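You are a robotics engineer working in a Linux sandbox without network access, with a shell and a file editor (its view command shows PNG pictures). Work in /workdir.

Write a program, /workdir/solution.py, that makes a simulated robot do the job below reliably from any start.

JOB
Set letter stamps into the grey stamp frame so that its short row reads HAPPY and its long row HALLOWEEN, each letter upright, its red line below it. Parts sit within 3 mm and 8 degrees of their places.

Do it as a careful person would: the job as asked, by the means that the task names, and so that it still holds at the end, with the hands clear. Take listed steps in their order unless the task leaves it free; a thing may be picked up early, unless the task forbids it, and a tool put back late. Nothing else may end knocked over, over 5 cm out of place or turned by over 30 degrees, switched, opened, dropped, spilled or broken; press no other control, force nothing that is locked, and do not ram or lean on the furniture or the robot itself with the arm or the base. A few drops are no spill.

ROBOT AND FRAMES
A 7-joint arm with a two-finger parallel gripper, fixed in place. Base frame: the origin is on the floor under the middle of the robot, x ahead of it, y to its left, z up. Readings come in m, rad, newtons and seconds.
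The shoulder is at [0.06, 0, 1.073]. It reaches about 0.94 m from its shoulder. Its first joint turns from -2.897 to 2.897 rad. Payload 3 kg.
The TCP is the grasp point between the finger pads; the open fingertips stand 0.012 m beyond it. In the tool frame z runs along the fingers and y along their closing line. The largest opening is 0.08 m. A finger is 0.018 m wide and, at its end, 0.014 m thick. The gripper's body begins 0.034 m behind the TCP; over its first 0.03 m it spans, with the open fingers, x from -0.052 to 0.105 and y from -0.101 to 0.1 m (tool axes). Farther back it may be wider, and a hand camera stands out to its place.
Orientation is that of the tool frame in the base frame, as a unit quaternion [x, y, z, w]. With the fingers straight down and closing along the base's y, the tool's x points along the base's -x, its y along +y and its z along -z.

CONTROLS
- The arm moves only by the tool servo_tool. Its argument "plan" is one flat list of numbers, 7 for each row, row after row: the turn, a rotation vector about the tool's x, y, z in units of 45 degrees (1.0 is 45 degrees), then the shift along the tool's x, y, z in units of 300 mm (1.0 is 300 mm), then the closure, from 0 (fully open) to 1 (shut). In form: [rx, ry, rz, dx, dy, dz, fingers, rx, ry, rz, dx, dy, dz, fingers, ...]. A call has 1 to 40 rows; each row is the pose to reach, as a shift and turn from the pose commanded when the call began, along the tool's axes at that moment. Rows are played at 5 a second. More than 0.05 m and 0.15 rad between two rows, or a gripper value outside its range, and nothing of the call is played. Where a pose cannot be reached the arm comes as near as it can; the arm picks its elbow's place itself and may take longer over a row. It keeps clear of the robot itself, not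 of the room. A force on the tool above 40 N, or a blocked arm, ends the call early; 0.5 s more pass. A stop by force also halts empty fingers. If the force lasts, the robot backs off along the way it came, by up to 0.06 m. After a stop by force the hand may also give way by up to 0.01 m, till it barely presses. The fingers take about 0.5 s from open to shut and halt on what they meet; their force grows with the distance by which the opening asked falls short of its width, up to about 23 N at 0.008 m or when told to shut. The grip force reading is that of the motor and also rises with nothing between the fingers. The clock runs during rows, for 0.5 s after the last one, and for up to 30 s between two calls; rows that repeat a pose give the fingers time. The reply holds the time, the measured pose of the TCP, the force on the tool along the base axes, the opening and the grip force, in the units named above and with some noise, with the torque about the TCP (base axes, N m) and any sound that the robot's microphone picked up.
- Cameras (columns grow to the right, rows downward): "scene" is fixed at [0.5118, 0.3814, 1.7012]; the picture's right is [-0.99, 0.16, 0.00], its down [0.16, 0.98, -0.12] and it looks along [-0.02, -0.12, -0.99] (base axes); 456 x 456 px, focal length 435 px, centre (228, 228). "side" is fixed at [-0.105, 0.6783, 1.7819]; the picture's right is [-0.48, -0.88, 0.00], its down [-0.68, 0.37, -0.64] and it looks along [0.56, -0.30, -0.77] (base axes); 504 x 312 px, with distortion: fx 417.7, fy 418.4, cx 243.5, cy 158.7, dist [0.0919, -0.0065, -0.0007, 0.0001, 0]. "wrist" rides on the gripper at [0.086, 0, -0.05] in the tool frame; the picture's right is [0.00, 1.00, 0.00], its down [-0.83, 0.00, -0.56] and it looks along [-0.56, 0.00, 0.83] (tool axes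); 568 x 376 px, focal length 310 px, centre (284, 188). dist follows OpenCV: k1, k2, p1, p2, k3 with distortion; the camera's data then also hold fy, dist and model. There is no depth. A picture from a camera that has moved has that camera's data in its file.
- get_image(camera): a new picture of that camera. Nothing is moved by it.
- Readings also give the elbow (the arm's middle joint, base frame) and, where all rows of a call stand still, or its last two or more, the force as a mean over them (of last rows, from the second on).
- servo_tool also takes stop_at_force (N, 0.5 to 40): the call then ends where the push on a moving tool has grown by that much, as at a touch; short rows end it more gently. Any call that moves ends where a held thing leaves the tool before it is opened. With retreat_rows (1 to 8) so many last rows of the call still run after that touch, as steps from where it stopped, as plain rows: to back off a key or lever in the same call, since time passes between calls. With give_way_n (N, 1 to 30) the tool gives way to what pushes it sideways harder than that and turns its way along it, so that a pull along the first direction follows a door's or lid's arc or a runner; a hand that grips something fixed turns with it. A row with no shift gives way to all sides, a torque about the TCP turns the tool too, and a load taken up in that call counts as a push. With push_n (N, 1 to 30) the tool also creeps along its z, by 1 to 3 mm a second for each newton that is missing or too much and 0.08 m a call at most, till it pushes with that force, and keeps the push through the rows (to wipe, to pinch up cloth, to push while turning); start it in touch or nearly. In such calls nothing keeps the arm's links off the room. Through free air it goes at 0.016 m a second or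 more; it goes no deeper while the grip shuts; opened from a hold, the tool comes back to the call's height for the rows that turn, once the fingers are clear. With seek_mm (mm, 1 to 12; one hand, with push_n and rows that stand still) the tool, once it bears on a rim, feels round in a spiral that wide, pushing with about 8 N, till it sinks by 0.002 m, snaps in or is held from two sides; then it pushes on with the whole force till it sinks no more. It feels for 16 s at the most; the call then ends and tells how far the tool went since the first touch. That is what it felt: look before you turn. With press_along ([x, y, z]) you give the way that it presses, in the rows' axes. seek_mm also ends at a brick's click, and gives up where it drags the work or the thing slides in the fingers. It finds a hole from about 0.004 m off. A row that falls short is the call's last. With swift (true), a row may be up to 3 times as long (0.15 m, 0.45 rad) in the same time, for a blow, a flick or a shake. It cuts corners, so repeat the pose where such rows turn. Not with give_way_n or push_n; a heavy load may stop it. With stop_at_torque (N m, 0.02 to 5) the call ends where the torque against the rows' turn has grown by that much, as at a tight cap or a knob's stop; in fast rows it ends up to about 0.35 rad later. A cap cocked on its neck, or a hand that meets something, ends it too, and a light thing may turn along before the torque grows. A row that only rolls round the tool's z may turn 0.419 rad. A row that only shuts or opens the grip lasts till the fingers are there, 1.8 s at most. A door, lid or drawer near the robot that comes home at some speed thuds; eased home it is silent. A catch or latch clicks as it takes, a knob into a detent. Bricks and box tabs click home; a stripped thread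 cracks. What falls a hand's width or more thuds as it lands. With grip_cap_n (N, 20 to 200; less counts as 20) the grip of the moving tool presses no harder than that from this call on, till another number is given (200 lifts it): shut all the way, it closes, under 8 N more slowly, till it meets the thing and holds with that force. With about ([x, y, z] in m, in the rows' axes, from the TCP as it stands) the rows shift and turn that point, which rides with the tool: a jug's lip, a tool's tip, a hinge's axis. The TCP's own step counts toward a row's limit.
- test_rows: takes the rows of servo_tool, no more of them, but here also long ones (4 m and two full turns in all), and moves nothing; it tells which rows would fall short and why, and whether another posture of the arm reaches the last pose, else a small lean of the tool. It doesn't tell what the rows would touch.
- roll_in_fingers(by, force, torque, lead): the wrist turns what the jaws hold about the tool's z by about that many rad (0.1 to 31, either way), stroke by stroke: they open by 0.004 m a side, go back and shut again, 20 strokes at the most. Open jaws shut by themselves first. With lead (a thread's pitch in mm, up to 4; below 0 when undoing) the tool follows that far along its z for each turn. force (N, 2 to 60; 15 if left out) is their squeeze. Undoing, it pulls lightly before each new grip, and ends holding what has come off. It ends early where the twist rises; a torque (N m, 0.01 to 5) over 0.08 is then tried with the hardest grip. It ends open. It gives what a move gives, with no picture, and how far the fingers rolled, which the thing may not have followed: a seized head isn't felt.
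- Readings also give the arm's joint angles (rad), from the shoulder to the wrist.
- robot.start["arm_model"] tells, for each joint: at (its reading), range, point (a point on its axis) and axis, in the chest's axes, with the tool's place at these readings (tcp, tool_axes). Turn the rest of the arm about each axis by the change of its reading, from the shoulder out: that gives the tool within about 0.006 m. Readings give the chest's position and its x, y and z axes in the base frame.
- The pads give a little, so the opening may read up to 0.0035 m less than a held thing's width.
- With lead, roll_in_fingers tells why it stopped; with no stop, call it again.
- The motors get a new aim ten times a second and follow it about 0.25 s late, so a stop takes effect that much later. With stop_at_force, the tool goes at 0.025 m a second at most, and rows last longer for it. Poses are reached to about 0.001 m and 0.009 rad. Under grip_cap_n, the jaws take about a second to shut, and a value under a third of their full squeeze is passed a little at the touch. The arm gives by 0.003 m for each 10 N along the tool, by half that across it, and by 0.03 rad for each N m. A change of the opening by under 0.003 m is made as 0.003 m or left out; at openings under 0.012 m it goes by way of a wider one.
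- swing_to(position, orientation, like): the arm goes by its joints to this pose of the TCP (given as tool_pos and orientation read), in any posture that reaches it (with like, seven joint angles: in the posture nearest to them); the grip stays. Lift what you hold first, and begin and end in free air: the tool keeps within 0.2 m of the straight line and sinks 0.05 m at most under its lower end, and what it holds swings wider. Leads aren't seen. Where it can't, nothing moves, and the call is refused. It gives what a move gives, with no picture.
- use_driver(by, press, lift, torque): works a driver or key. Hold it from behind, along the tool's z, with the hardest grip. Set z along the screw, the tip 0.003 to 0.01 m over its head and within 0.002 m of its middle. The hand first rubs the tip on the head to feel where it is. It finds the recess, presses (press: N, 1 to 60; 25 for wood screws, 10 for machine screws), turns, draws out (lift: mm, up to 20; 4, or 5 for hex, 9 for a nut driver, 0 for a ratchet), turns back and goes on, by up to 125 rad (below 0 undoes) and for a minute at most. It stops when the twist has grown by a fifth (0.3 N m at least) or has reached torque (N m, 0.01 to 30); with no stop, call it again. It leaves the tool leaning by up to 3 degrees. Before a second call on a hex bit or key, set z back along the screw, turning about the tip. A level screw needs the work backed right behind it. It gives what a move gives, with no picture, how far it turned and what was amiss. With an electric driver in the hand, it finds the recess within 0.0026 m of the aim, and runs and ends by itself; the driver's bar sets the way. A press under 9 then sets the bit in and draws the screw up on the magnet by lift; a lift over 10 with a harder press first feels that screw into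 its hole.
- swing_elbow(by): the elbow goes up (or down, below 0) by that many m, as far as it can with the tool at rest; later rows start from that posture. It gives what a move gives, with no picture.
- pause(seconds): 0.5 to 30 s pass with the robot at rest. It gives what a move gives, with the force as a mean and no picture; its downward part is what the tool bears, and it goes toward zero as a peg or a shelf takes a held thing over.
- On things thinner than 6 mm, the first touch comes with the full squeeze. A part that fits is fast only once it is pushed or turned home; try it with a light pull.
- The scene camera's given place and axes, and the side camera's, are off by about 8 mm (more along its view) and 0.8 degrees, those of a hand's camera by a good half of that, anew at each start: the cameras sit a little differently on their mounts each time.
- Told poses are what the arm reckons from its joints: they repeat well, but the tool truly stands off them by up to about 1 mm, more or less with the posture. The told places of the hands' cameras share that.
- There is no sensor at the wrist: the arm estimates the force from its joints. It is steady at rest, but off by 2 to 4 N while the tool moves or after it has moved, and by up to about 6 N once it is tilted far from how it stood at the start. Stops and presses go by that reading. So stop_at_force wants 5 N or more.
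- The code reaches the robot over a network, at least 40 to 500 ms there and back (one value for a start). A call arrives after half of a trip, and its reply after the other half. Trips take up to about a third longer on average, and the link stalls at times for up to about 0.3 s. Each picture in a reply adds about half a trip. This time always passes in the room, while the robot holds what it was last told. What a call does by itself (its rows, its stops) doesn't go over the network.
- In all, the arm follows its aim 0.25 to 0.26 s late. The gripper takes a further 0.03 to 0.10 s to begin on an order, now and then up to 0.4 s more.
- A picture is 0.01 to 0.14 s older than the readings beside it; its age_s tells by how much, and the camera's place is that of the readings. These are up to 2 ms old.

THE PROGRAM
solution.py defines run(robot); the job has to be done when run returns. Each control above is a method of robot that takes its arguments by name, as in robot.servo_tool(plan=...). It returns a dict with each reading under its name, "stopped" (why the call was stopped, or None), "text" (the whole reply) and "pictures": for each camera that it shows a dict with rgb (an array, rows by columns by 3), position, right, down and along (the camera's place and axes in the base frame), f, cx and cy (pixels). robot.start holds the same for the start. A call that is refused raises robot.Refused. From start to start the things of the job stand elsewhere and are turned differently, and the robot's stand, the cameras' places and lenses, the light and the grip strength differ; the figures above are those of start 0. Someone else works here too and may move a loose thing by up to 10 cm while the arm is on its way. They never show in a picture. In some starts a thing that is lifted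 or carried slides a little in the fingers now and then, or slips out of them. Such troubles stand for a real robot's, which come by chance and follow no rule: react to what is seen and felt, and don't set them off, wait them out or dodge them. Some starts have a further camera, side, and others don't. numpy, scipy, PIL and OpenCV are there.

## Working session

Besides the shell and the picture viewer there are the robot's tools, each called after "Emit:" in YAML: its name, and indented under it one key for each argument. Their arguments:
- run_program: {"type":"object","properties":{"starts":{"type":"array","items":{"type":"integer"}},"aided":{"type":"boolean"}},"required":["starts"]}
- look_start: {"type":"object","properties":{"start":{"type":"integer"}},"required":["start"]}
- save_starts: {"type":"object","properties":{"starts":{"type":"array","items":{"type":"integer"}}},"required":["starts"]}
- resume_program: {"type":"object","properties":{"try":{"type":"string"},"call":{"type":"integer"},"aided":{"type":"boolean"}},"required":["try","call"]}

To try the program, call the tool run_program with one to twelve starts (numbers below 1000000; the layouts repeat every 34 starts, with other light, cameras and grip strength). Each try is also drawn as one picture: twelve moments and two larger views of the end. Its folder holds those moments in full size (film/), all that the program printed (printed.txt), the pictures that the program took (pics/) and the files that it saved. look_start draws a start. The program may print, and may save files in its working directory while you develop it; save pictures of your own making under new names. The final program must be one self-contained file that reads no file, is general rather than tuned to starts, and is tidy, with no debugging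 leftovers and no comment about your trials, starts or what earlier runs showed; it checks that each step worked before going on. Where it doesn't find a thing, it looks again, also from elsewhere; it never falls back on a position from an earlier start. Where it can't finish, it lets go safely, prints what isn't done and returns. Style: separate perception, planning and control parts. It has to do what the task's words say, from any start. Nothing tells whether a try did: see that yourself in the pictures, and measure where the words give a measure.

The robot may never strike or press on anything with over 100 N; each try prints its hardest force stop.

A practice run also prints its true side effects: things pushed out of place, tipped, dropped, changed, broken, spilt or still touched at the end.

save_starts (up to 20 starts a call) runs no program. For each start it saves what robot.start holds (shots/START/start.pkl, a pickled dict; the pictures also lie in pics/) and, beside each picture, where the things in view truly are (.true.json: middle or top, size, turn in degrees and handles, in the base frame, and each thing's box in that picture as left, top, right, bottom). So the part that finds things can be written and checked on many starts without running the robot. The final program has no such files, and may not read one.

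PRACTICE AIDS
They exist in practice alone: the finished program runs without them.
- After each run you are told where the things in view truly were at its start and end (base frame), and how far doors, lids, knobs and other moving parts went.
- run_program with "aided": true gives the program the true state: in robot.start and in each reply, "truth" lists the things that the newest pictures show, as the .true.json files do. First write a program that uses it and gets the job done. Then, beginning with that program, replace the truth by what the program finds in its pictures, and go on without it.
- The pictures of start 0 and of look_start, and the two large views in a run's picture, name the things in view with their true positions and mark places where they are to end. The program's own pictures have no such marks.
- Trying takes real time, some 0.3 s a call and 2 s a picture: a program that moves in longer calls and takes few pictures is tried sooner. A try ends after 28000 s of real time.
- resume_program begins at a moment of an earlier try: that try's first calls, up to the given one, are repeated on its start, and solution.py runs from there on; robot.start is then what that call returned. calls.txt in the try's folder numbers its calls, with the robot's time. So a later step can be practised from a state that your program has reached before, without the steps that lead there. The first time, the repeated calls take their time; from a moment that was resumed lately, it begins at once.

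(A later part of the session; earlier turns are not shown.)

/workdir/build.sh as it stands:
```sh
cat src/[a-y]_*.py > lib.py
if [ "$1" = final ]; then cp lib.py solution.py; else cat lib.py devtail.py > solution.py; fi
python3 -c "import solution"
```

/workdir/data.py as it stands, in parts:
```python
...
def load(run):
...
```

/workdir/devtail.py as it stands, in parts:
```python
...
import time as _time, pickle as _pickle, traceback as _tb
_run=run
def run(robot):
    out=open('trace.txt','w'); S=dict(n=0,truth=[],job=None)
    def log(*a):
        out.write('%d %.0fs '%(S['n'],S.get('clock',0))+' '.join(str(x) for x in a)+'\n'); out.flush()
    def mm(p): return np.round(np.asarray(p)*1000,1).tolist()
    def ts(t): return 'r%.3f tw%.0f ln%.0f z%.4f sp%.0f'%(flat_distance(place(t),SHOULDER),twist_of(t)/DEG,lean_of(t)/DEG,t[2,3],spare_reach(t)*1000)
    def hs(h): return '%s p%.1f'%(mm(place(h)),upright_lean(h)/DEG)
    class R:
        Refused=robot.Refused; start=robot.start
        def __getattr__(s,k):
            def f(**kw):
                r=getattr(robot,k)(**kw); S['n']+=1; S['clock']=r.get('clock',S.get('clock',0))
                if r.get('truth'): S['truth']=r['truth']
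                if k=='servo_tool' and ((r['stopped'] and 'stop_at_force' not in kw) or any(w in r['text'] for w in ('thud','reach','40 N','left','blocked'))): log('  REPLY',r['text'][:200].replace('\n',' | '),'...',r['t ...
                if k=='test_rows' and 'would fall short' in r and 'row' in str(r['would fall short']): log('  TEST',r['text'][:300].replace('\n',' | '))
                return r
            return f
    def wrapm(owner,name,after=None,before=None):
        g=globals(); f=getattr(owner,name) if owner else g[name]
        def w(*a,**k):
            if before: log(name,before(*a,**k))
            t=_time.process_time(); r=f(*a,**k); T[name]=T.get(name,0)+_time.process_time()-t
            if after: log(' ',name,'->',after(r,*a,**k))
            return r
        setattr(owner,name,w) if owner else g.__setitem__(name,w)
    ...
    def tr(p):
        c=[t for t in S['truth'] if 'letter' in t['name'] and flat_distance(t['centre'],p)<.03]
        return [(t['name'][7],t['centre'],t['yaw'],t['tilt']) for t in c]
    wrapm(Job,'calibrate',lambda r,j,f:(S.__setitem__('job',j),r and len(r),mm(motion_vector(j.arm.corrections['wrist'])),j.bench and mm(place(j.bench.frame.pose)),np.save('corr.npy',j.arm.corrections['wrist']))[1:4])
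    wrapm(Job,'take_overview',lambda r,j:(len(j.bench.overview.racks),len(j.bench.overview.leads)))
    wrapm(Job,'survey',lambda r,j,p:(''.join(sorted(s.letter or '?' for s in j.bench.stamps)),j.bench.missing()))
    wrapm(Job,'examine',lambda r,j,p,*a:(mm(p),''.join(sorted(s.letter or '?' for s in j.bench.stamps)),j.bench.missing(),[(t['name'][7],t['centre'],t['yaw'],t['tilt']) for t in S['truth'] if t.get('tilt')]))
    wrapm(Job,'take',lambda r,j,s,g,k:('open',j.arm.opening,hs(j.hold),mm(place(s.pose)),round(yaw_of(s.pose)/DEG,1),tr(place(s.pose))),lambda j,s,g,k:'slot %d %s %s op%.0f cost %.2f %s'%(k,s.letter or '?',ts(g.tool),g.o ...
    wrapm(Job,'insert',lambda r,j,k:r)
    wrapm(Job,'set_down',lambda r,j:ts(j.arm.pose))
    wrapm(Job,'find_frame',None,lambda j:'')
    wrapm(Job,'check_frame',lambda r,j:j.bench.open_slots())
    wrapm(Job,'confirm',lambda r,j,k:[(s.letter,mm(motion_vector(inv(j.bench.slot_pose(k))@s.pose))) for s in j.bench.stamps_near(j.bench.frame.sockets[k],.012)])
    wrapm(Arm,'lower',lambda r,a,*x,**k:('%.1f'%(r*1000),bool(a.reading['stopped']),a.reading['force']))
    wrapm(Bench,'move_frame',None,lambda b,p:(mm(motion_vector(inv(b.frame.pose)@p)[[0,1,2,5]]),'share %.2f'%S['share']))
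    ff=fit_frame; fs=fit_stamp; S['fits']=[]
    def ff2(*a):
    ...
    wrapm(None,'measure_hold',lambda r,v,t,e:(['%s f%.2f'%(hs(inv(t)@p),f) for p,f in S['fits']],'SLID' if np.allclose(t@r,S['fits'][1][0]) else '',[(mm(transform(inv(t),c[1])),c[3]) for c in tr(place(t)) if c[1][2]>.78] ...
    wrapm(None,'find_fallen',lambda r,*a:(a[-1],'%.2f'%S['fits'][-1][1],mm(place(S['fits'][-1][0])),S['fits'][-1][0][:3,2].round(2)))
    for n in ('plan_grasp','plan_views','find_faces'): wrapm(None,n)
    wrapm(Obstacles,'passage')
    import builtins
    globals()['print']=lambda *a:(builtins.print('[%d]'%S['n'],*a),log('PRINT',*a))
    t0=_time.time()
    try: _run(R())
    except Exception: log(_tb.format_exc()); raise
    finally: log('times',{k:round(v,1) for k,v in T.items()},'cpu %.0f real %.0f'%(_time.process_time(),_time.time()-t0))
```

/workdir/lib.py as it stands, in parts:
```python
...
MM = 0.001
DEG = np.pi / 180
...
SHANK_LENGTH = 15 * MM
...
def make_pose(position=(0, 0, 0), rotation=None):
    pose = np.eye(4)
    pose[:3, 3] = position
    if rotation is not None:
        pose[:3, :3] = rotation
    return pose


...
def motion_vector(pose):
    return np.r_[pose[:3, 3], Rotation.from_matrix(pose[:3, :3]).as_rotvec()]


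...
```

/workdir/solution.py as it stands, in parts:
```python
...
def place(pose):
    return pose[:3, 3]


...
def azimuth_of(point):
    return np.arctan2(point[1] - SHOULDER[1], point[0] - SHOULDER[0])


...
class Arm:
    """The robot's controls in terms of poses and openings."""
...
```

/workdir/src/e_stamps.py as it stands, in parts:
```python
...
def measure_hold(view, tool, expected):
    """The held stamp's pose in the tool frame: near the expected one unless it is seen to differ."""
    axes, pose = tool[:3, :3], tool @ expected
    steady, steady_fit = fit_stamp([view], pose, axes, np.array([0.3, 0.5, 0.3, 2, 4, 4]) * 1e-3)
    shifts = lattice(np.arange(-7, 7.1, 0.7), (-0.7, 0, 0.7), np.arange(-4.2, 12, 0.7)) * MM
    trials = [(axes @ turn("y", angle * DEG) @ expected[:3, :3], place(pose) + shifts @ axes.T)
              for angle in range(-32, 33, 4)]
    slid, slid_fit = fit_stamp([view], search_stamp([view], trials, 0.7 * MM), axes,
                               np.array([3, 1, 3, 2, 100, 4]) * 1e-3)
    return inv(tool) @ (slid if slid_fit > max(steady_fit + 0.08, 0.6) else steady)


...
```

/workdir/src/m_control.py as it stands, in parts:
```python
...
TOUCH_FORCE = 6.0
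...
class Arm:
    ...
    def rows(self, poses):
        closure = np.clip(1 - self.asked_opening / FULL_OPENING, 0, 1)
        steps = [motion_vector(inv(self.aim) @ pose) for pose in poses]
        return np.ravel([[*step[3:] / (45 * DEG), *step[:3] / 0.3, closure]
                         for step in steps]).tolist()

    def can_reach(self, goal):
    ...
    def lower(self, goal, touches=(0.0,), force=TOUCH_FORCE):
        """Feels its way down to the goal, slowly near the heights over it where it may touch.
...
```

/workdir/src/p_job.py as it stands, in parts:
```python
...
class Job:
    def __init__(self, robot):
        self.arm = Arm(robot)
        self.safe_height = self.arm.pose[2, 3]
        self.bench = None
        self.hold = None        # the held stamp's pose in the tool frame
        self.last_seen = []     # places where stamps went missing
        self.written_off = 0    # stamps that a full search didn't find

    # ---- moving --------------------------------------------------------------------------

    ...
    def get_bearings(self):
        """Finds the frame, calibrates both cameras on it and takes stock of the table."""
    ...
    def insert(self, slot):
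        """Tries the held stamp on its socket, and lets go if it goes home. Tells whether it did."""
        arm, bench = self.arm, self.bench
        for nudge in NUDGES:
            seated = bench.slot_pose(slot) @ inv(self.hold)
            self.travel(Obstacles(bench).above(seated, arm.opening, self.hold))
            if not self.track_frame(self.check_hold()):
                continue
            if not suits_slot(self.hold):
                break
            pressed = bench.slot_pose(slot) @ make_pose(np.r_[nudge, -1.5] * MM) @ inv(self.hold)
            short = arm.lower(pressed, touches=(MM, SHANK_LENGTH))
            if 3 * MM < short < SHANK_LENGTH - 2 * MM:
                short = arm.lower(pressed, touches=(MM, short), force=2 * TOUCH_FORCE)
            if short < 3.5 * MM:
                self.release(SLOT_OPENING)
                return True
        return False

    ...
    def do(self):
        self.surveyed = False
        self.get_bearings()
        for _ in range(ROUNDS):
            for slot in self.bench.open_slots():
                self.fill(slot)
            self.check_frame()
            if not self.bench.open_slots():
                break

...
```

```bash
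cd /workdir && ls runs && ls runs/010_start0 && cut -c1-260 runs/010_start0/trace.txt | head -90
```

```text
002_start1
004_start0
005_start0
006_start22
007_start1
007_start12
007_start22
007_start7
008_start7
009_start0
010_start0
calls.txt
corr.npy
film
film.png
pics
printed.txt
solution.py
trace.txt
18 27s   calibrate -> (8, [-9.6, 1.2, -0.0, -5.5, -0.6, 2.5], [581.3, 427.8, 754.8])
23 38s   take_overview -> (2, 10)
31 59s   survey -> ('AABEEHHLLNOPPRSTWY', 0)
31 59s take slot 0 H r0.552 tw72 ln-0 z0.7688 sp244 op30 cost 0.00 [0.0, 0.0, 5.0] p-0.0
37 70s   lower -> ('0.6', False, [0.5, -1.0, 0.8])
38 71s   take -> ('open', 0.0196, '[0.1, 0.0, 5.5] p-0.0', [453.1, 387.3, 764.4], np.float64(-63.5), [('h', [0.454, 0.386, 0.758], -63.0, 0)])
40 73s   measure_hold -> (['[0.2, -0.0, 4.9] p0.2 f0.73', '[1.1, -0.2, 4.4] p1.2 f0.81'], 'SLID', [([1.3, -0.2, 12.0], 0)])
40 73s move_frame ([0.1, 0.2, 0.4, -1.1], 'share 0.90')
41 79s   lower -> ('2.8', True, [0.3, -0.2, 1.3])
42 80s   insert -> True
44 81s move_frame ([0.2, -0.2, -0.1, 0.5], 'share 0.98')
44 81s   confirm -> [('H', [-0.3, -0.4, -0.4, 0.0, 0.0, 1.8])]
44 81s take slot 1 A r0.784 tw179 ln-0 z0.7688 sp15 op30 cost 0.00 [0.0, -0.0, 5.0] p-0.0
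50 90s   lower -> ('-0.2', False, [0.7, 2.0, 2.2])
51 92s   take -> ('open', 0.0196, '[0.5, 0.0, 4.9] p-0.1', [682.7, 475.9, 764.8], np.float64(36.5), [('a', [0.683, 0.476, 0.758], 36.0, 0)])
53 96s   measure_hold -> (['[0.7, 0.3, 4.5] p-0.0 f0.79', '[1.3, 0.2, 4.1] p0.2 f0.79'], '', [([1.6, 0.3, 11.8], 0)])
53 96s move_frame ([-0.2, -0.2, 0.0, -0.1], 'share 0.92')
54 101s   lower -> ('2.3', True, [-0.8, 0.3, 3.0])
55 102s   insert -> True
57 104s move_frame ([0.1, 0.1, 0.2, 0.1], 'share 0.93')
57 104s   confirm -> [('A', [-0.7, 0.4, -0.3, 0.0, 0.0, -10.8])]
57 104s take slot 2 P r0.575 tw154 ln-0 z0.7688 sp221 op30 cost 0.00 [0.0, -0.0, 5.0] p-0.0
63 112s   lower -> ('-0.1', False, [-0.3, 2.6, 0.6])
64 113s   take -> ('open', 0.0196, '[-0.1, -0.0, 5.0] p-0.0', [536.0, 323.1, 763.8], np.float64(8.0), [('p', [0.536, 0.323, 0.757], 8.0, 0)])
66 116s   measure_hold -> (['[0.2, 0.1, 4.7] p0.2 f0.62', '[1.2, -0.1, 4.2] p1.0 f0.81'], 'SLID', [([1.1, -0.0, 12.1], 0)])
66 116s move_frame ([0.3, 0.2, -0.1, 0.1], 'share 0.98')
67 121s   lower -> ('2.3', True, [2.0, 0.6, 3.3])
68 122s   insert -> True
70 124s move_frame ([-0.1, -0.2, 0.2, -0.2], 'share 0.99')
70 124s   confirm -> [('P', [-0.6, -0.5, -0.3, 0.0, 0.0, -0.9])]
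70 124s take slot 3 P r0.691 tw122 ln-0 z0.7788 sp108 op25 cost 0.50 [0.0, 0.0, 8.0] p-0.0
76 133s   lower -> ('0.0', False, [1.5, 1.4, 1.2])
77 134s   take -> ('open', 0.0194, '[0.0, 0.0, 7.9] p-0.1', [733.5, 152.0, 771.1], np.float64(-45.3), [('p', [0.734, 0.151, 0.765], -46.0, 0)])
79 137s   measure_hold -> (['[0.1, 0.1, 7.4] p-0.1 f0.61', '[1.1, -0.0, 6.8] p0.3 f0.77'], 'SLID', [([1.6, 0.6, 14.8], 0)])
79 137s move_frame ([-0.1, 0.1, 0.0, -0.0], 'share 0.97')
80 142s   lower -> ('2.6', False, [-1.9, 0.0, 7.4])
81 144s   insert -> True
83 145s move_frame ([0.1, -0.2, 0.0, 0.2], 'share 0.98')
83 145s   confirm -> [('P', [-0.3, -0.0, -0.5, 0.0, 0.0, -1.0])]
83 145s take slot 4 Y r0.579 tw53 ln-0 z0.7688 sp217 op30 cost 0.00 [0.0, 0.0, 5.0] p-0.0
89 154s   lower -> ('0.2', False, [0.1, 0.5, 1.7])
90 155s   take -> ('open', 0.0196, '[0.5, -0.0, 5.2] p-0.1', [574.3, 265.7, 764.3], np.float64(-99.7), [('y', [0.574, 0.265, 0.758], -100.0, 0)])
92 158s   measure_hold -> (['[0.2, -0.2, 4.3] p0.2 f0.83', '[1.1, -0.3, 3.9] p1.3 f0.79'], '', [([0.7, 0.3, 11.9], 0)])
92 158s move_frame ([0.1, 0.1, -0.1, -0.1], 'share 1.00')
93 163s   lower -> ('2.0', False, [-1.1, -0.3, 5.2])
94 165s   insert -> True
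96 166s move_frame ([-0.1, 0.1, 0.2, 0.4], 'share 0.98')
96 166s   confirm -> [('Y', [-1.0, 0.1, -0.5, 0.0, 0.0, 6.0])]
96 166s take slot 5 H r0.796 tw43 ln5 z0.7688 sp15 op30 cost 0.13 [0.0, 0.0, 5.0] p5.0
102 174s   lower -> ('-0.6', False, [-0.8, 0.3, 3.4])
103 176s   take -> ('open', 0.0196, '[-0.3, -0.0, 4.4] p4.9', [656.3, 529.1, 764.3], np.float64(-95.0), [('h', [0.656, 0.528, 0.758], -95.0, 1)])
105 179s   measure_hold -> (['[-0.2, -0.2, 4.0] p5.0 f0.73', '[-4.9, -0.4, 12.8] p31.6 f0.71'], '', [([1.0, -0.1, 11.4], 0)])
105 179s move_frame ([-0.2, 0.2, -0.1, -0.3], 'share 0.82')
106 184s   lower -> ('1.5', False, [0.6, 1.5, 3.6])
107 185s   insert -> True
109 187s move_frame ([-0.0, 1.2, 0.2, -11.7], 'share 0.91')
109 187s   confirm -> [('H', [-0.9, 2.1, -0.5, 0.0, 0.0, -2.2])]
109 187s take slot 6 A r0.834 tw188 ln-15 z0.7687 sp10 op30 cost 1.59 [0.0, -0.0, 5.0] p-15.0
115 196s   lower -> ('0.4', False, [-0.9, 0.1, 2.0])
116 198s   take -> ('open', 0.0196, '[0.1, -0.0, 5.3] p-15.0', [625.3, 614.7, 764.8], np.float64(-34.5), [('a', [0.626, 0.614, 0.758], -34.0, 0)])
119 200s   measure_hold -> (['[0.2, -0.6, 5.1] p-15.1 f0.80', '[0.8, -0.7, 4.7] p-16.1 f0.75'], '', [([-2.4, 0.9, 12.2], 0)])
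120 205s   lower -> ('2.8', True, [-0.4, 0.2, 3.6])
121 206s   set_down -> r0.766 tw180 ln-16 z0.7699 sp78
124 210s   survey -> ('AABEEHHLLNOPPRSTWY', 0)
124 210s take slot 6 A r0.768 tw90 ln-0 z0.7688 sp31 op30 cost 0.00 [0.0, 0.0, 5.0] p-0.0
130 220s   lower -> ('-0.2', False, [0.6, 1.1, 0.8])
131 221s   take -> ('open', 0.0196, '[0.3, -0.0, 4.9] p0.1', [593.2, 552.2, 764.6], np.float64(-44.1), [('a', [0.593, 0.551, 0.758], -45.0, 1)])
133 223s   measure_hold -> (['[0.4, -0.1, 4.7] p0.3 f0.81', '[1.3, -0.2, 4.3] p1.4 f0.79'], '', [([0.1, 0.3, 12.3], 0)])
133 223s move_frame ([-0.4, 0.3, -0.5, 0.4], 'share 0.87')
134 229s   lower -> ('2.1', True, [0.8, -0.4, 1.9])
135 230s   insert -> True
137 232s move_frame ([0.1, -0.3, 0.2, -0.1], 'share 0.81')
137 232s   confirm -> [('A', [-0.6, -0.3, -0.2, 0.0, 0.0, 0.5])]
137 232s take slot 7 L r0.476 tw8 ln-0 z0.7688 sp318 op30 cost 0.00 [0.0, -0.0, 5.0] p-0.0
143 240s   lower -> ('-0.1', False, [1.1, 1.2, 1.5])
144 242s   take -> ('open', 0.0196, '[-0.3, -0.0, 5.0] p0.3', [336.8, 387.3, 764.7], np.float64(-117.0), [('l', [0.337, 0.388, 0.758], -117.0, 0)])
146 245s   measure_hold -> (['[-0.4, 0.0, 4.6] p0.3 f0.83', '[-0.0, -0.1, 4.1] p-0.7 f0.75'], '', [([-0.3, 0.1, 11.5], 0)])
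146 245s move_frame ([0.1, 0.2, -0.2, 0.9], 'share 0.86')
147 250s   lower -> ('2.3', True, [1.1, -0.6, 1.0])
148 252s   insert -> True
150 253s move_frame ([0.1, 0.0, 0.2, -1.0], 'share 0.79')
150 253s   confirm -> [('L', [-0.6, 0.3, -0.3, 0.0, 0.0, 0.3])]
150 253s take slot 8 L r0.731 tw120 ln-0 z0.7788 sp69 op30 cost 0.36 [-0.0, 0.0, 8.0] p-0.0
156 262s   lower -> ('0.0', False, [-0.9, 0.4, 1.6])
157 264s   take -> ('open', 0.0194, '[-0.3, 0.0, 8.1] p0.2', [766.6, 185.2, 771.4], np.float64(-45.0), [('l', [0.767, 0.184, 0.765], -46.0, 0)])
159 267s   measure_hold -> (['[-0.5, 0.3, 7.8] p0.3 f0.67', '[-0.6, 0.3, 8.1] p1.3 f0.59'], '', [([0.2, 0.4, 14.8], 0)])
159 267s move_frame ([0.0, -0.0, -0.2, 1.0], 'share 0.68')
160 271s   lower -> ('14.6', True, [0.2, 0.7, 1.0])
162 273s   measure_hold -> (['[-0.4, 0.3, 7.9] p0.5 f0.77', '[-0.3, 0.3, 7.9] p1.0 f0.77'], '', [([0.8, -0.0, 15.0], 0)])
162 273s move_frame ([-0.1, 0.0, 0.1, 0.5], 'share 0.84')
```

```bash
cd /workdir && python3 - <<'E'
import re
def sub(f,a,b):
    s=open('src/'+f).read(); assert s.count(a)==1,(f,a,s.count(a)); open('src/'+f,'w').write(s.replace(a,b))
open('ed.py','w').write('''def sub(f,a,b):
    f=f if '/' in f or f.startswith('dev') else 'src/'+f
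    s=open(f).read(); assert s.count(a)==1,(f,a,s.count(a)); open(f,'w').write(s.replace(a,b))
''')
sub('m_control.py','''        steps = [motion_vector(inv(self.aim) @ pose) for pose in poses]
        return np.ravel([[*step[3:] / (45 * DEG), *step[:3] / 0.3, closure]
                         for step in steps]).tolist()
''','''        rows, turned = [], np.zeros(3)
        for pose in poses:
            shift, short_way = np.split(motion_vector(inv(self.aim) @ pose), 2)
            long_way = short_way * (1 - 2 * np.pi / (norm(short_way) + 1e-12))
            turned = min(short_way, long_way, key=lambda way: norm(way - turned))
            rows.append([*turned / (45 * DEG), *shift / 0.3, closure])
        return np.ravel(rows).tolist()
''')
sub('e_stamps.py','''    return inv(tool) @ (slid if slid_fit > max(steady_fit + 0.08, 0.6) else steady)
''','''    difference = motion_vector(inv(steady) @ slid)
    if norm(difference[:3]) < 2 * MM and norm(difference[3:]) < 3 * DEG:
        return inv(tool) @ steady @ make_pose(difference[:3] * 0.6)
    return inv(tool) @ (slid if slid_fit > max(steady_fit + 0.08, 0.6) else steady)
''')
sub('p_job.py','''np.r_[nudge, -1.5] * MM) @ inv(self.hold)
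            short = arm.lower(pressed, touches=(MM, SHANK_LENGTH))
            if 3 * MM < short < SHANK_LENGTH - 2 * MM:
                short = arm.lower(pressed, touches=(MM, short), force=2 * TOUCH_FORCE)
            if short < 3.5 * MM:''','''np.r_[nudge, -1.5] * MM) @ inv(self.hold)
            short = arm.lower(pressed, touches=(MM, SHANK_LENGTH))
            if 3.5 * MM < short < SHANK_LENGTH - 3 * MM:
                short = arm.lower(pressed, touches=(MM, short), force=2 * TOUCH_FORCE)
            if short < 5 * MM:''')
sub('p_job.py','''        self.surveyed = False
        self.get_bearings()''','''        self.get_bearings()''')
sub('p_job.py','''        self.written_off = 0    # stamps that a full search didn't find
''','''        self.written_off = 0    # stamps that a full search didn't find
        self.surveyed = False
''')
E
sh build.sh
```

```text
(no output)
```

Emit:
run_program:
  starts: [1,15,20,22,18,29]
  aided: true

```text
start 1: the program ran to its end; ended at 55 s after 23 calls; force stops 0; side effects: none; picture: runs/011_start1/film.png
truly, at the start (base frame, m): stamp frame middle [0.392, 0.489, 0.748], turned -47.0 degrees; letter h stamp middle [0.555, 0.556, 0.757], turned 161.0 degrees; letter a stamp middle [0.345, 0.687, 0.757], turned -105.0 degrees; letter p stamp middle [0.262, 0.752, 0.75], turned 153.0 degrees; letter p stamp middle [0.557, 0.257, 0.764], turned -45.0 degrees; letter y stamp middle [0.299, 0.721, 0.757], turned -62.0 degrees; letter h stamp middle [0.507, 0.584, 0.757], turned -101.0 degrees; letter a stamp middle [0.504, 0.179, 0.757], turned -106.0 degrees; letter l stamp middle [0.294, 0.464, 0.757], turned 77.0 degrees; letter l stamp middle [0.59, 0.291, 0.764], turned -45.0 degrees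; letter o stamp middle [0.199, 0.646, 0.764], turned -48.0 degrees; letter w stamp middle [0.307, 0.396, 0.757], turned -26.0 degrees; letter e stamp middle [0.285, 0.78, 0.757], turned -24.0 degrees; letter e stamp middle [0.457, 0.563, 0.757], turned -134.0 degrees; letter n stamp middle [0.557, 0.324, 0.764], turned 135.0 degrees; letter s stamp middle [0.524, 0.291, 0.764], turned -45.0 degrees
truly, at the end (base frame, m): stamp frame middle [0.392, 0.489, 0.748], turned -47.0 degrees; letter h stamp middle [0.555, 0.556, 0.757], turned 161.0 degrees; letter a stamp middle [0.345, 0.687, 0.757], turned -105.0 degrees; letter p stamp middle [0.262, 0.752, 0.75], turned 153.0 degrees; letter p stamp middle [0.557, 0.257, 0.764], turned -45.0 degrees; letter y stamp middle [0.299, 0.721, 0.757], turned -62.0 degrees; letter h stamp middle [0.507, 0.584, 0.757], turned -101.0 degrees; letter a stamp middle [0.504, 0.179, 0.757], turned -106.0 degrees; letter l stamp middle [0.294, 0.464, 0.757], turned 77.0 degrees; letter l stamp middle [0.59, 0.291, 0.764], turned -45.0 degrees; letter o stamp middle [0.199, 0.646, 0.764], turned -48.0 degrees; letter w stamp middle [0.307, 0.396, 0.757], turned -26.0 degrees; letter e stamp middle [0.285, 0.78, 0.757], turned -24.0 degrees; letter e stamp middle [0.457, 0.563, 0.757], turned -134.0 degrees; letter n stamp middle [0.557, 0.324, 0.764], turned 135.0 degrees; letter t stamp middle [0.164, 0.615, 0.764], turned -48.0 degrees
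[22] Stopped: a move ended early (out of reach).
[23] Not done: letter 1 (H) of HAPPY is not set.
[23] Not done: letter 2 (A) of HAPPY is not set.
[23] Not done: letter 3 (P) of HAPPY is not set.
[23] Not done: letter 4 (P) of HAPPY is not set.
[23] Not done: letter 5 (Y) of HAPPY is not set.
[23] Not done: letter 1 (H) of HALLOWEEN is not set.
[23] Not done: letter 2 (A) of HALLOWEEN is not set.
[23] Not done: letter 3 (L) of HALLOWEEN is not set.
[23] Not done: letter 4 (L) of HALLOWEEN is not set.
[23] Not done: letter 5 (O) of HALLOWEEN is not set.
[23] Not done: letter 6 (W) of HALLOWEEN is not set.
[23] Not done: letter 7 (E) of HALLOWEEN is not set.
[23] Not done: letter 8 (E) of HALLOWEEN is not set.
[23] Not done: letter 9 (N) of HALLOWEEN is not set.

start 15: the program ran to its end; ended at 589 s after 326 calls; force stops 0; side effects: none; picture: runs/011_start15/film.png
truly, at the start (base frame, m): stamp frame middle [0.407, 0.528, 0.748], turned -43.0 degrees; letter h stamp middle [0.326, 0.462, 0.757], turned -99.0 degrees; letter a stamp middle [0.267, 0.483, 0.757], turned 116.0 degrees; letter p stamp middle [0.147, 0.536, 0.757], turned 179.0 degrees; letter p stamp middle [0.559, 0.265, 0.764], turned -43.0 degrees; letter y stamp middle [0.42, 0.648, 0.757], turned 26.0 degrees; letter h stamp middle [0.41, 0.351, 0.757], turned -125.0 degrees; letter a stamp middle [0.747, 0.4, 0.757], turned -145.0 degrees; letter l stamp middle [0.318, 0.739, 0.75], turned -38.0 degrees; letter l stamp middle [0.592, 0.299, 0.764], turned -43.0 degrees; letter o stamp middle [0.218, 0.663, 0.764], turned -45.0 degrees; letter w stamp middle [0.694, 0.224, 0.757], turned -27.0 degrees; letter e stamp middle [0.394, 0.719, 0.757], turned -83.0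 degrees; letter e stamp middle [0.617, 0.54, 0.757], turned -113.0 degrees; letter n stamp middle [0.557, 0.332, 0.764], turned 137.0 degrees; letter s stamp middle [0.525, 0.297, 0.764], turned -43.0 degrees
truly, at the end (base frame, m): stamp frame middle [0.407, 0.528, 0.748], turned -43.0 degrees; letter h stamp middle [0.387, 0.585, 0.758], turned -43.0 degrees; letter a stamp middle [0.334, 0.568, 0.758], turned -43.0 degrees; letter p stamp middle [0.426, 0.549, 0.758], turned -43.0 degrees; letter p stamp middle [0.446, 0.53, 0.758], turned -42.0 degrees; letter y stamp middle [0.466, 0.512, 0.758], turned -43.0 degrees; letter h stamp middle [0.314, 0.587, 0.758], turned -43.0 degrees; letter a stamp middle [0.406, 0.567, 0.758], turned -43.0 degrees; letter l stamp middle [0.373, 0.531, 0.758], turned -43.0 degrees; letter l stamp middle [0.354, 0.55, 0.758], turned -43.0 degrees; letter o stamp middle [0.394, 0.513, 0.758], turned -43.0 degrees; letter w stamp middle [0.414, 0.494, 0.758], turned -43.0 degrees; letter e stamp middle [0.453, 0.458, 0.758], turned -43.0 degrees; letter e stamp middle [0.433, 0.477, 0.758], turned -43.0 degrees; letter n stamp middle [0.473, 0.44, 0.758], turned -43.0 degrees; letter s stamp middle [0.525, 0.297, 0.764], turned -43.0 degrees
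[80] At letter 2 (A): the A is not where it stood.
[95] At letter 2 (A): a move ended early (out of reach).
[326] Done: the frame reads HAPPY / HALLOWEEN.

start 20: the program ran to its end; ended at 2731 s after 1849 calls; force stops 0; side effects: none; picture: runs/011_start20/film.png
truly, at the start (base frame, m): stamp frame middle [0.627, 0.023, 0.748], turned -84.0 degrees; letter h stamp middle [0.435, 0.225, 0.757], turned 25.0 degrees; letter a stamp middle [0.703, 0.267, 0.75], turned -152.0 degrees; letter p stamp middle [0.518, 0.054, 0.757], turned 71.0 degrees; letter p stamp middle [0.531, -0.255, 0.764], turned -91.0 degrees; letter y stamp middle [0.463, 0.145, 0.757], turned -149.0 degrees; letter h stamp middle [0.416, 0.069, 0.757], turned 36.0 degrees; letter a stamp middle [0.456, -0.337, 0.757], turned 36.0 degrees; letter l stamp middle [0.62, 0.312, 0.764], turned -90.0 degrees; letter l stamp middle [0.578, -0.255, 0.764], turned -91.0 degrees; letter o stamp middle [0.573, 0.265, 0.764], turned -90.0 degrees; letter w stamp middle [0.409, -0.249, 0.757], turned -16.0 degrees; letter e stamp middle [0.474, 0.278, 0.757], turned -76.0 degrees; letter e stamp middle [0.402, -0.078, 0.757], turned 147.0 degrees; letter n stamp middle [0.579, -0.208, 0.764], turned 89.0 degrees; letter s stamp middle [0.532, -0.208, 0.764], turned -91.0 degrees
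truly, at the end (base frame, m): stamp frame middle [0.627, 0.023, 0.748], turned -84.0 degrees; letter h stamp middle [0.435, 0.225, 0.757], turned 25.0 degrees; letter a stamp middle [0.703, 0.267, 0.75], turned -152.0 degrees; letter p stamp middle [0.518, 0.054, 0.757], turned 71.0 degrees; letter p stamp middle [0.531, -0.255, 0.764], turned -91.0 degrees; letter y stamp middle [0.463, 0.145, 0.757], turned -149.0 degrees; letter h stamp middle [0.416, 0.069, 0.757], turned 36.0 degrees; letter a stamp middle [0.456, -0.337, 0.757], turned 36.0 degrees; letter l stamp middle [0.62, 0.312, 0.764], turned -90.0 degrees; letter l stamp middle [0.578, -0.255, 0.764], turned -91.0 degrees; letter o stamp middle [0.573, 0.265, 0.764], turned -90.0 degrees; letter w stamp middle [0.409, -0.249, 0.757], turned -16.0 degrees; letter e stamp middle [0.474, 0.278, 0.757], turned -76.0 degrees; letter e stamp middle [0.402, -0.078, 0.757], turned 147.0 degrees; letter n stamp middle [0.579, -0.208, 0.764], turned 89.0 degrees; right stamp rack middle [0.579, -0.208, 0.751], turned -91.0 degrees
f reach).
[1716] At letter 12 (E): a move ended early (out of reach).
[1732] At letter 12 (E): a move ended early (out of reach).
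[1734] At letter 12 (E): a move ended early (out of reach).
[1736] At letter 12 (E): a move ended early (out of reach).
[1738] At letter 12 (E): a move ended early (out of reach).
[1740] At letter 12 (E): a move ended early (out of reach).
[1742] At letter 12 (E): a move ended early (out of reach).
[1758] At letter 12 (E): a move ended early (out of reach).
[1760] At letter 12 (E): a move ended early (out of reach).
[1762] At letter 13 (E): a move ended early (out of reach).
[1764] At letter 13 (E): a move ended early (out of reach).
[1766] At letter 13 (E): a move ended early (out of reach).
[1768] At letter 13 (E): a move ended early (out of reach).
[1784] At letter 13 (E): a move ended early (out of reach).
[1786] At letter 13 (E): a move ended early (out of reach).
[1788] At letter 13 (E): a move ended early (out of reach).
[1790] At letter 13 (E): a move ended early (out of reach).
[1792] At letter 13 (E): a move ended early (out of reach).
[1794] At letter 13 (E): a move ended early (out of reach).
[1796] At letter 14 (N): a move ended early (out of reach).
[1812] At letter 14 (N): a move ended early (out of reach).
[1814] At letter 14 (N): a move ended early (out of reach).
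[1816] At letter 14 (N): a move ended early (out of reach).
[1818] At letter 14 (N): a move ended early (out of reach).
[1820] At letter 14 (N): a move ended early (out of reach).
[1822] At letter 14 (N): a move ended early (out of reach).
[1824] At letter 14 (N): a move ended early (out of reach).
[1840] At letter 14 (N): a move ended early (out of reach).
[1842] At letter 14 (N): a move ended early (out of reach).
[1849] Not done: letter 1 (H) of HAPPY is not set.
[1849] Not done: letter 2 (A) of HAPPY is not set.
[1849] Not done: letter 3 (P) of HAPPY is not set.
[1849] Not done: letter 4 (P) of HAPPY is not set.
[1849] Not done: letter 5 (Y) of HAPPY is not set.
[1849] Not done: letter 1 (H) of HALLOWEEN is not set.
[1849] Not done: letter 2 (A) of HALLOWEEN is not set.
[1849] Not done: letter 3 (L) of HALLOWEEN is not set.
[1849] Not done: letter 4 (L) of HALLOWEEN is not set.
[1849] Not done: letter 5 (O) of HALLOWEEN is not set.
[1849] Not done: letter 6 (W) of HALLOWEEN is not set.
[1849] Not done: letter 7 (E) of HALLOWEEN is not set.
[1849] Not done: letter 8 (E) of HALLOWEEN is not set.
[1849] Not done: letter 9 (N) of HALLOWEEN is not set.

start 22: the program ran to its end; ended at 748 s after 330 calls; force stops 0; side effects: none; picture: runs/011_start22/film.png
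truly, at the start (base frame, m): stamp frame middle [0.479, 0.515, 0.748], turned -45.0 degrees; letter h stamp middle [0.485, 0.644, 0.757], turned 80.0 degrees; letter a stamp middle [0.172, 0.624, 0.757], turned 101.0 degrees; letter p stamp middle [0.445, 0.666, 0.757], turned -81.0 degrees; letter p stamp middle [0.628, 0.257, 0.764], turned -45.0 degrees; letter y stamp middle [0.419, 0.71, 0.757], turned 10.0 degrees; letter h stamp middle [0.628, 0.551, 0.757], turned -104.0 degrees; letter a stamp middle [0.367, 0.39, 0.757], turned 16.0 degrees; letter l stamp middle [0.242, 0.754, 0.75], turned 40.0 degrees; letter l stamp middle [0.661, 0.291, 0.764], turned -45.0 degrees; letter o stamp middle [0.288, 0.663, 0.764], turned -45.0 degrees; letter w stamp middle [0.434, 0.428, 0.757], turned -99.0 degrees; letter e stamp middle [0.261, 0.548, 0.757], turned -116.0 degrees; letter e stamp middle [0.362, 0.513, 0.757], turned -121.0 degrees; letter n stamp middle [0.628, 0.324, 0.764], turned 135.0 degrees; letter s stamp middle [0.595, 0.291, 0.764], turned -45.0 degrees
truly, at the end (base frame, m): stamp frame middle [0.479, 0.515, 0.748], turned -45.0 degrees; letter h stamp middle [0.389, 0.578, 0.758], turned -45.0 degrees; letter a stamp middle [0.48, 0.554, 0.758], turned -45.0 degrees; letter p stamp middle [0.499, 0.535, 0.758], turned -45.0 degrees; letter p stamp middle [0.519, 0.516, 0.758], turned -45.0 degrees; letter y stamp middle [0.537, 0.497, 0.758], turned -45.0 degrees; letter h stamp middle [0.461, 0.573, 0.758], turned -45.0 degrees; letter a stamp middle [0.408, 0.558, 0.758], turned -45.0 degrees; letter l stamp middle [0.446, 0.52, 0.758], turned -45.0 degrees; letter l stamp middle [0.427, 0.539, 0.758], turned -45.0 degrees;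 letter o stamp middle [0.465, 0.501, 0.758], turned -45.0 degrees; letter w stamp middle [0.484, 0.482, 0.758], turned -45.0 degrees; letter e stamp middle [0.503, 0.463, 0.758], turned -45.0 degrees; letter e stamp middle [0.522, 0.443, 0.758], turned -45.0 degrees; letter n stamp middle [0.541, 0.424, 0.758], turned -45.0 degrees; letter s stamp middle [0.595, 0.291, 0.764], turned -45.0 degrees
[75] At letter 2 (A): the A is not where it stood.
[145] At letter 7 (A): the A is not where it stood.
[184] At letter 9 (L): the hand met something on its way down.
[187] At letter 9 (L): the hand met something on its way down.
[330] Done: the frame reads HAPPY / HALLOWEEN.

start 18: the program ran to its end; ended at 575 s after 278 calls; force stops 0; side effects: none; picture: runs/011_start18/film.png
truly, at the start (base frame, m): stamp frame middle [0.514, 0.472, 0.748], turned -36.0 degrees; letter h stamp middle [0.436, 0.713, 0.757], turned 114.0 degrees; letter a stamp middle [0.3, 0.449, 0.757], turned 20.0 degrees; letter p stamp middle [0.391, 0.359, 0.757], turned -163.0 degrees; letter p stamp middle [0.663, 0.222, 0.764], turned -45.0 degrees; letter y stamp middle [0.263, 0.475, 0.757], turned 97.0 degrees; letter h stamp middle [0.383, 0.426, 0.757], turned -77.0 degrees; letter a stamp middle [0.609, 0.143, 0.757], turned 74.0 degrees; letter l stamp middle [0.356, 0.769, 0.757], turned -155.0 degrees; letter l stamp middle [0.697, 0.255, 0.764], turned -45.0 degrees; letter o stamp middle [0.324, 0.628, 0.764], turned -45.0 degrees; letter w stamp middle [0.734, 0.464, 0.757], turned 42.0 degrees; letter e stamp middle [0.496, 0.314, 0.757], turned 124.0 degrees; letter e stamp middle [0.701, 0.618, 0.757], turned 134.0 degrees; letter n stamp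 middle [0.663, 0.288, 0.764], turned 135.0 degrees; letter t stamp middle [0.291, 0.595, 0.764], turned -45.0 degrees
truly, at the end (base frame, m): stamp frame middle [0.514, 0.472, 0.748], turned -36.0 degrees; letter h stamp middle [0.415, 0.519, 0.758], turned -36.0 degrees; letter a stamp middle [0.508, 0.51, 0.758], turned -36.0 degrees; letter p stamp middle [0.531, 0.494, 0.758], turned -36.0 degrees; letter p stamp middle [0.552, 0.479, 0.758], turned -36.0 degrees; letter y stamp middle [0.575, 0.462, 0.758], turned -36.0 degrees; letter h stamp middle [0.487, 0.526, 0.758], turned -36.0 degrees; letter a stamp middle [0.437, 0.503, 0.758], turned -36.0 degrees; letter l stamp middle [0.481, 0.471, 0.758], turned -36.0 degrees; letter l stamp middle [0.459, 0.488, 0.758], turned -36.0 degrees; letter o stamp middle [0.503, 0.455, 0.758], turned -35.0 degrees; letter w stamp middle [0.524, 0.44, 0.758], turned -36.0 degrees; letter e stamp middle [0.546, 0.424, 0.758], turned -36.0 degrees; letter e stamp middle [0.568, 0.407, 0.758], turned -36.0 degrees; letter n stamp middle [0.59, 0.392, 0.758], turned -36.0 degrees; letter s stamp middle [0.63, 0.255, 0.764], turned -45.0 degrees
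[158] At letter 8 (L): a move ended early (out of reach).
[171] At letter 9 (L): the fingers did not get hold of a stamp's head.
[278] Done: the frame reads HAPPY / HALLOWEEN.

start 29: the program ran to its end; ended at 547 s after 286 calls; force stops 0; side effects: none; picture: runs/011_start29/film.png
truly, at the start (base frame, m): stamp frame middle [0.522, 0.559, 0.748], turned -54.0 degrees; letter h stamp middle [0.169, 0.646, 0.757], turned -89.0 degrees; letter a stamp middle [0.392, 0.765, 0.757], turned -105.0 degrees; letter p stamp middle [0.485, 0.435, 0.757], turned 57.0 degrees; letter p stamp middle [0.663, 0.293, 0.764], turned -45.0 degrees; letter y stamp middle [0.396, 0.82, 0.757], turned -57.0 degrees; letter h stamp middle [0.327, 0.559, 0.757], turned 54.0 degrees; letter a stamp middle [0.611, 0.185, 0.757], turned -141.0 degrees; letter l stamp middle [0.296, 0.473, 0.757], turned -108.0 degrees; letter l stamp middle [0.697, 0.326, 0.764], turned -45.0 degrees; letter o stamp middle [0.296, 0.697, 0.764], turned -50.0 degrees; letter w stamp middle [0.475, 0.35, 0.757], turned 95.0 degrees; letter e stamp middle [0.209, 0.576, 0.757], turned -48.0 degrees; letter e stamp middle [0.742, 0.51, 0.757], turned 50.0 degrees; letter n stamp middle [0.663, 0.359, 0.764], turned 135.0 degrees; letter s stamp middle [0.63, 0.326, 0.764], turned -45.0 degrees
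truly, at the end (base frame, m): stamp frame middle [0.522, 0.559, 0.748], turned -54.0 degrees; letter h stamp middle [0.513, 0.62, 0.758], turned -53.0 degrees; letter a stamp middle [0.458, 0.613, 0.758], turned -54.0 degrees; letter p stamp middle [0.545, 0.576, 0.758], turned -54.0 degrees; letter p stamp middle [0.56, 0.554, 0.758], turned -53.0 degrees; letter y stamp middle [0.576, 0.532, 0.758], turned -53.0 degrees; letter h stamp middle [0.442, 0.635, 0.758], turned -54.0 degrees; letter a stamp middle [0.529, 0.598, 0.758], turned -54.0 degrees; letter l stamp middle [0.474, 0.591, 0.758], turned -54.0 degrees; letter l stamp middle [0.49, 0.569, 0.758], turned -54.0 degrees; letter o stamp middle [0.506, 0.547, 0.758], turned -53.0 degrees; letter w stamp middle [0.522, 0.526, 0.758], turned -54.0 degrees; letter e stamp middle [0.538, 0.504, 0.758], turned -54.0 degrees; letter e stamp middle [0.554, 0.482, 0.758], turned -54.0 degrees; letter n stamp middle [0.57, 0.461, 0.758], turned -54.0 degrees; letter s stamp middle [0.63, 0.326, 0.764], turned -45.0 degrees
[92] At letter 5 (Y): the Y is not where it stood.
[181] At letter 9 (L): a move ended early (out of reach).
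[286] Done: the frame reads HAPPY / HALLOWEEN.
```

```bash
cd /workdir; for s in 1 15 20 18 29; do echo == $s; grep -E "REPLY|PRINT|TEST" runs/011_start$s/trace.txt | head -4 | cut -c1-420; done; tail -5 runs/011_start1/calls.txt | cut -c1-300; sed -n 22,34p runs/011_start20/calls.txt | cut -c1-200
```

```text
== 1
22 53s PRINT Stopped: a move ended early (out of reach).
23 54s PRINT Not done: letter 1 (H) of HAPPY is not set.
23 54s PRINT Not done: letter 2 (A) of HAPPY is not set.
23 54s PRINT Not done: letter 3 (P) of HAPPY is not set.
== 15
80 150s PRINT At letter 2 (A): the A is not where it stood.
95 174s PRINT At letter 2 (A): a move ended early (out of reach).
326 589s PRINT Done: the frame reads HAPPY / HALLOWEEN.
== 20
38 74s   REPLY clock: 74.2 | tool_pos: [0.7144, 0.2772, 0.89] | orientation: [-0.204, 0.973, -0.021, -0.103] | force: [1.4, 0.0, 1.1] | moment: [0.13, 0.14, -0.03] | opening: 0.08 | grip_force: 0.0 | joint angles: [2.857, -1.497, ... -4.014] | chest position: [-0.0001, -0.0001, 1.073] | chest axes: [[1.0, -0.0001, 0.0], [0.0001, 1.0, 0.0], [0.0, 0.0, 1.0]]
38 74s PRINT At letter 1 (H): a move ended early (out of reach).
40 75s   REPLY clock: 75.2 | tool_pos: [0.7144, 0.2758, 0.9104] | orientation: [-0.204, 0.973, -0.021, -0.103] | force: [0.5, 0.5, 2.1] | moment: [0.2, 0.03, -0.02] | opening: 0.08 | grip_force: 0.0 | joint angles: [2.861, -1.435 ... -4.014] | chest position: [-0.0002, -0.0001, 1.073] | chest axes: [[1.0, 0.0, 0.0001], [0.0, 1.0, 0.0], [-0.0001, 0.0, 1.0]]
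40 75s PRINT At letter 1 (H): a move ended early (out of reach).
== 18
158 326s PRINT At letter 8 (L): a move ended early (out of reach).
171 356s PRINT At letter 9 (L): the fingers did not get hold of a stamp's head.
278 575s PRINT Done: the frame reads HAPPY / HALLOWEEN.
== 29
92 181s PRINT At letter 5 (Y): the Y is not where it stood.
181 345s PRINT At letter 9 (L): a move ended early (out of reach).
286 547s PRINT Done: the frame reads HAPPY / HALLOWEEN.
19 36.9 s get_image
20 44.6 s servo_tool
21 45.1 s get_image
22 53.1 s servo_tool
23 54.3 s servo_tool
22 37.7 s servo_tool
23 37.8 s get_image
24 45.9 s servo_tool
25 46.1 s get_image
26 49.1 s servo_tool
27 49.2 s get_image
28 52.8 s servo_tool
29 52.9 s get_image
30 56.6 s servo_tool
31 56.7 s get_image
32 62.2 s servo_tool
33 62.3 s get_image
34 65.8 s servo_tool
```

```bash
cd /workdir && python3 - <<'E'
from ed import sub
sub('devtail.py',"""                if r.get('truth'): S['truth']=r['truth']
""","""                if r.get('truth'): S['truth']=r['truth']
                if 'joint angles' in r and k!='get_image':
                    t=make_pose(r['tool_pos'],Rotation.from_quat(r['orientation']).as_matrix())
                    jo.write('%d %s az%.0f %s q%s el%.2f op%.1f %s\\n'%(S['n'],k[:5],azimuth_of(place(t))/DEG,ts(t),np.round(r['joint angles'],2).tolist(),r['elbow'][2],r['opening']*1000,r['stopped'] or '')); jo.flush()
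                if S['n']>=STOP_AT: raise SystemExit
""")
sub('devtail.py',"out=open('trace.txt','w');","out=open('trace.txt','w'); jo=open('joints.txt','w');")
sub('devtail.py',"_run=run\n","_run=run; STOP_AT=900\n")
sub('devtail.py',"    except Exception: log","    except SystemExit: pass\n    except Exception: log")
sub('devtail.py',"    wrapm(Job,'insert'","""    af=Arm.follow
    def af2(a,poses,**k):
        r=af(a,poses,**k)
        if not r and not k: log('  MISS',ts(poses[-1]),mm(motion_vector(inv(poses[-1])@a.pose)),a.reading['text'].split('chest axes')[1].split('\\n',1)[1:])
        return r
    Arm.follow=af2
    wrapm(Job,'insert'""")
E
sh build.sh; sed -i 's/STOP_AT=900/STOP_AT=42/' solution.py; python3 -c "
import pickle;d=pickle.load(open('shots/20/start.pkl','rb'));print(d['arm_model']);print(d['joint angles'],d['tool_pos'])
for i in range(0,34,3):
    d=pickle.load(open('shots/%d/start.pkl'%i,'rb'));print(d['joint angles'],d['tool_pos'])"
```

```text
{'at': [0.56566, -0.51452, -1.25315, 2.40733, -0.59202, 0.99414, -0.29304], 'range': [[-2.86234, 2.86234], [-1.72788, 1.72788], [-2.86234, 2.86234], [0.10472, 3.03687], [-2.86234, 2.86234], [-0.57596, 3.12414], [-3.64774, 2.07694]], 'point': [[0.06, 0.0, 0.0], [0.06, 0.0, 0.0], [-0.0713, -0.0834, 0.2751], [-0.0103, -0.1375, 0.2878], [0.3204, -0.2859, 0.1367], [0.3204, -0.2859, 0.1367], [0.4049, -0.3116, 0.0299]], 'axis': [[0.0, 0.0, 1.0], [-0.536, 0.8442, 0.0], [-0.4155, -0.2638, 0.8705], [0.5307, 0.7069, 0.4675], [0.8034, -0.2438, -0.5433], [0.2897, 0.9571, -0.0011], [0.0019, -0.0018, -1.0]], 'slides': [False, False, False, False, False, False, False], 'tcp': [0.405, -0.3118, -0.0701], 'tool_axes': [[-1.0, 0.0009, -0.0019], [0.0009, 1.0, -0.0018], [0.0019, -0.0018, -1.0]]}
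[0.565, -0.515, -1.253, 2.407, -0.592, 0.995, -0.293] [0.405, -0.3118, 1.0029]
[0.11, -0.298, 0.005, 2.588, 0.002, 0.85, 0.112] [0.4746, 0.0479, 1.0012]
[1.196, -0.529, 0.424, 2.656, 0.251, 0.991, 1.428] [0.0383, 0.3754, 1.0326]
[1.344, -0.442, 0.086, 2.684, 0.047, 0.897, 1.391] [0.1142, 0.3762, 1.0118]
[0.106, -0.517, 0.0, 2.625, 0.003, 1.031, 0.106] [0.4345, 0.0405, 1.0563]
[0.819, -0.037, 0.012, 2.239, 0.0, 0.939, 0.831] [0.4091, 0.3821, 1.0244]
[0.991, -0.038, 0.002, 2.187, 0.0, 0.995, 0.993] [0.3467, 0.4393, 1.0444]
[1.119, -0.26, 0.415, 2.374, 0.122, 1.009, 1.456] [0.0689, 0.4617, 1.0555]
[0.452, -0.665, 0.017, 2.728, 0.012, 1.079, 0.459] [0.3587, 0.1515, 1.0564]
[0.74, -0.248, 0.014, 2.506, 0.005, 0.881, 0.75] [0.3803, 0.3017, 1.0128]
[0.33, -0.654, -0.059, 2.681, -0.04, 1.115, 0.302] [0.3903, 0.0904, 1.0719]
[0.627, -0.129, 0.002, 2.407, 0.0, 0.864, 0.627] [0.4445, 0.2786, 1.0034]
[1.19, -0.368, 0.019, 2.571, 0.007, 0.941, 1.204] [0.2044, 0.3835, 1.0306]
```

Emit:
run_program:
  starts: [1,20]
  aided: true

```text
start 1: the program ran to its end; ended at 110 s after 42 calls; force stops 0; side effects: none; picture: runs/012_start1/film.png
truly, at the start (base frame, m): stamp frame middle [0.392, 0.489, 0.748], turned -47.0 degrees; letter h stamp middle [0.555, 0.556, 0.757], turned 161.0 degrees; letter a stamp middle [0.345, 0.687, 0.757], turned -105.0 degrees; letter p stamp middle [0.262, 0.752, 0.75], turned 153.0 degrees; letter p stamp middle [0.557, 0.257, 0.764], turned -45.0 degrees; letter y stamp middle [0.299, 0.721, 0.757], turned -62.0 degrees; letter h stamp middle [0.507, 0.584, 0.757], turned -101.0 degrees; letter a stamp middle [0.504, 0.179, 0.757], turned -106.0 degrees; letter l stamp middle [0.294, 0.464, 0.757], turned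 77.0 degrees; letter l stamp middle [0.59, 0.291, 0.764], turned -45.0 degrees; letter o stamp middle [0.199, 0.646, 0.764], turned -48.0 degrees; letter w stamp middle [0.307, 0.396, 0.757], turned -26.0 degrees; letter e stamp middle [0.285, 0.78, 0.757], turned -24.0 degrees; letter e stamp middle [0.457, 0.563, 0.757], turned -134.0 degrees; letter n stamp middle [0.557, 0.324, 0.764], turned 135.0 degrees; letter s stamp middle [0.524, 0.291, 0.764], turned -45.0 degrees
truly, at the end (base frame, m): stamp frame middle [0.392, 0.489, 0.748], turned -47.0 degrees; letter h stamp middle [0.555, 0.556, 0.757], turned 161.0 degrees; letter a stamp middle [0.345, 0.687, 0.757], turned -105.0 degrees; letter p stamp middle [0.262, 0.752, 0.75], turned 153.0 degrees; letter p stamp middle [0.557, 0.257, 0.764], turned -45.0 degrees; letter y stamp middle [0.299, 0.721, 0.757], turned -62.0 degrees; letter h stamp middle [0.507, 0.584, 0.757], turned -101.0 degrees; letter a stamp middle [0.504, 0.179, 0.757], turned -106.0 degrees; letter l stamp middle [0.294, 0.464, 0.757], turned 77.0 degrees; letter l stamp middle [0.59, 0.291, 0.764], turned -45.0 degrees; letter o stamp middle [0.199, 0.646, 0.764], turned -48.0 degrees; letter w stamp middle [0.307, 0.396, 0.757], turned -26.0 degrees; letter e stamp middle [0.285, 0.78, 0.757], turned -24.0 degrees; letter e stamp middle [0.457, 0.563, 0.757], turned -134.0 degrees; letter n stamp middle [0.557, 0.324, 0.764], turned 135.0 degrees; right stamp rack middle [0.557, 0.324, 0.751], turned -45.0 degrees

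start 20: the program ran to its end; ended at 70 s after 42 calls; force stops 0; side effects: none; picture: runs/012_start20/film.png
truly, at the start (base frame, m): stamp frame middle [0.627, 0.023, 0.748], turned -84.0 degrees; letter h stamp middle [0.435, 0.225, 0.757], turned 25.0 degrees; letter a stamp middle [0.703, 0.267, 0.75], turned -152.0 degrees; letter p stamp middle [0.518, 0.054, 0.757], turned 71.0 degrees; letter p stamp middle [0.531, -0.255, 0.764], turned -91.0 degrees; letter y stamp middle [0.463, 0.145, 0.757], turned -149.0 degrees; letter h stamp middle [0.416, 0.069, 0.757], turned 36.0 degrees; letter a stamp middle [0.456, -0.337, 0.757], turned 36.0 degrees; letter l stamp middle [0.62, 0.312, 0.764], turned -90.0 degrees; letter l stamp middle [0.578, -0.255, 0.764], turned -91.0 degrees; letter o stamp middle [0.573, 0.265, 0.764], turned -90.0 degrees; letter w stamp middle [0.409, -0.249, 0.757], turned -16.0 degrees; letter e stamp middle [0.474, 0.278, 0.757], turned -76.0 degrees; letter e stamp middle [0.402, -0.078, 0.757], turned 147.0 degrees; letter n stamp middle [0.579, -0.208, 0.764], turned 89.0 degrees; letter s stamp middle [0.532, -0.208, 0.764], turned -91.0 degrees
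truly, at the end (base frame, m): stamp frame middle [0.627, 0.023, 0.748], turned -84.0 degrees; letter h stamp middle [0.435, 0.225, 0.757], turned 25.0 degrees; letter a stamp middle [0.703, 0.267, 0.75], turned -152.0 degrees; letter p stamp middle [0.518, 0.054, 0.757], turned 71.0 degrees; letter p stamp middle [0.531, -0.255, 0.764], turned -91.0 degrees; letter y stamp middle [0.463, 0.145, 0.757], turned -149.0 degrees; letter h stamp middle [0.416, 0.069, 0.757], turned 36.0 degrees; letter a stamp middle [0.456, -0.337, 0.757], turned 36.0 degrees; letter l stamp middle [0.62, 0.312, 0.764], turned -90.0 degrees; letter l stamp middle [0.578, -0.255, 0.764], turned -91.0 degrees; letter o stamp middle [0.573, 0.265, 0.764], turned -90.0 degrees; letter w stamp middle [0.409, -0.249, 0.757], turned -16.0 degrees; letter e stamp middle [0.474, 0.278, 0.757], turned -76.0 degrees; letter e stamp middle [0.402, -0.078, 0.757], turned 147.0 degrees; letter n stamp middle [0.579, -0.208, 0.764], turned 89.0 degrees; letter b stamp middle [0.573, 0.312, 0.764], turned -90.0 degrees
[38] At letter 1 (H): a move ended early (out of reach).
[40] At letter 1 (H): a move ended early (out of reach).
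```

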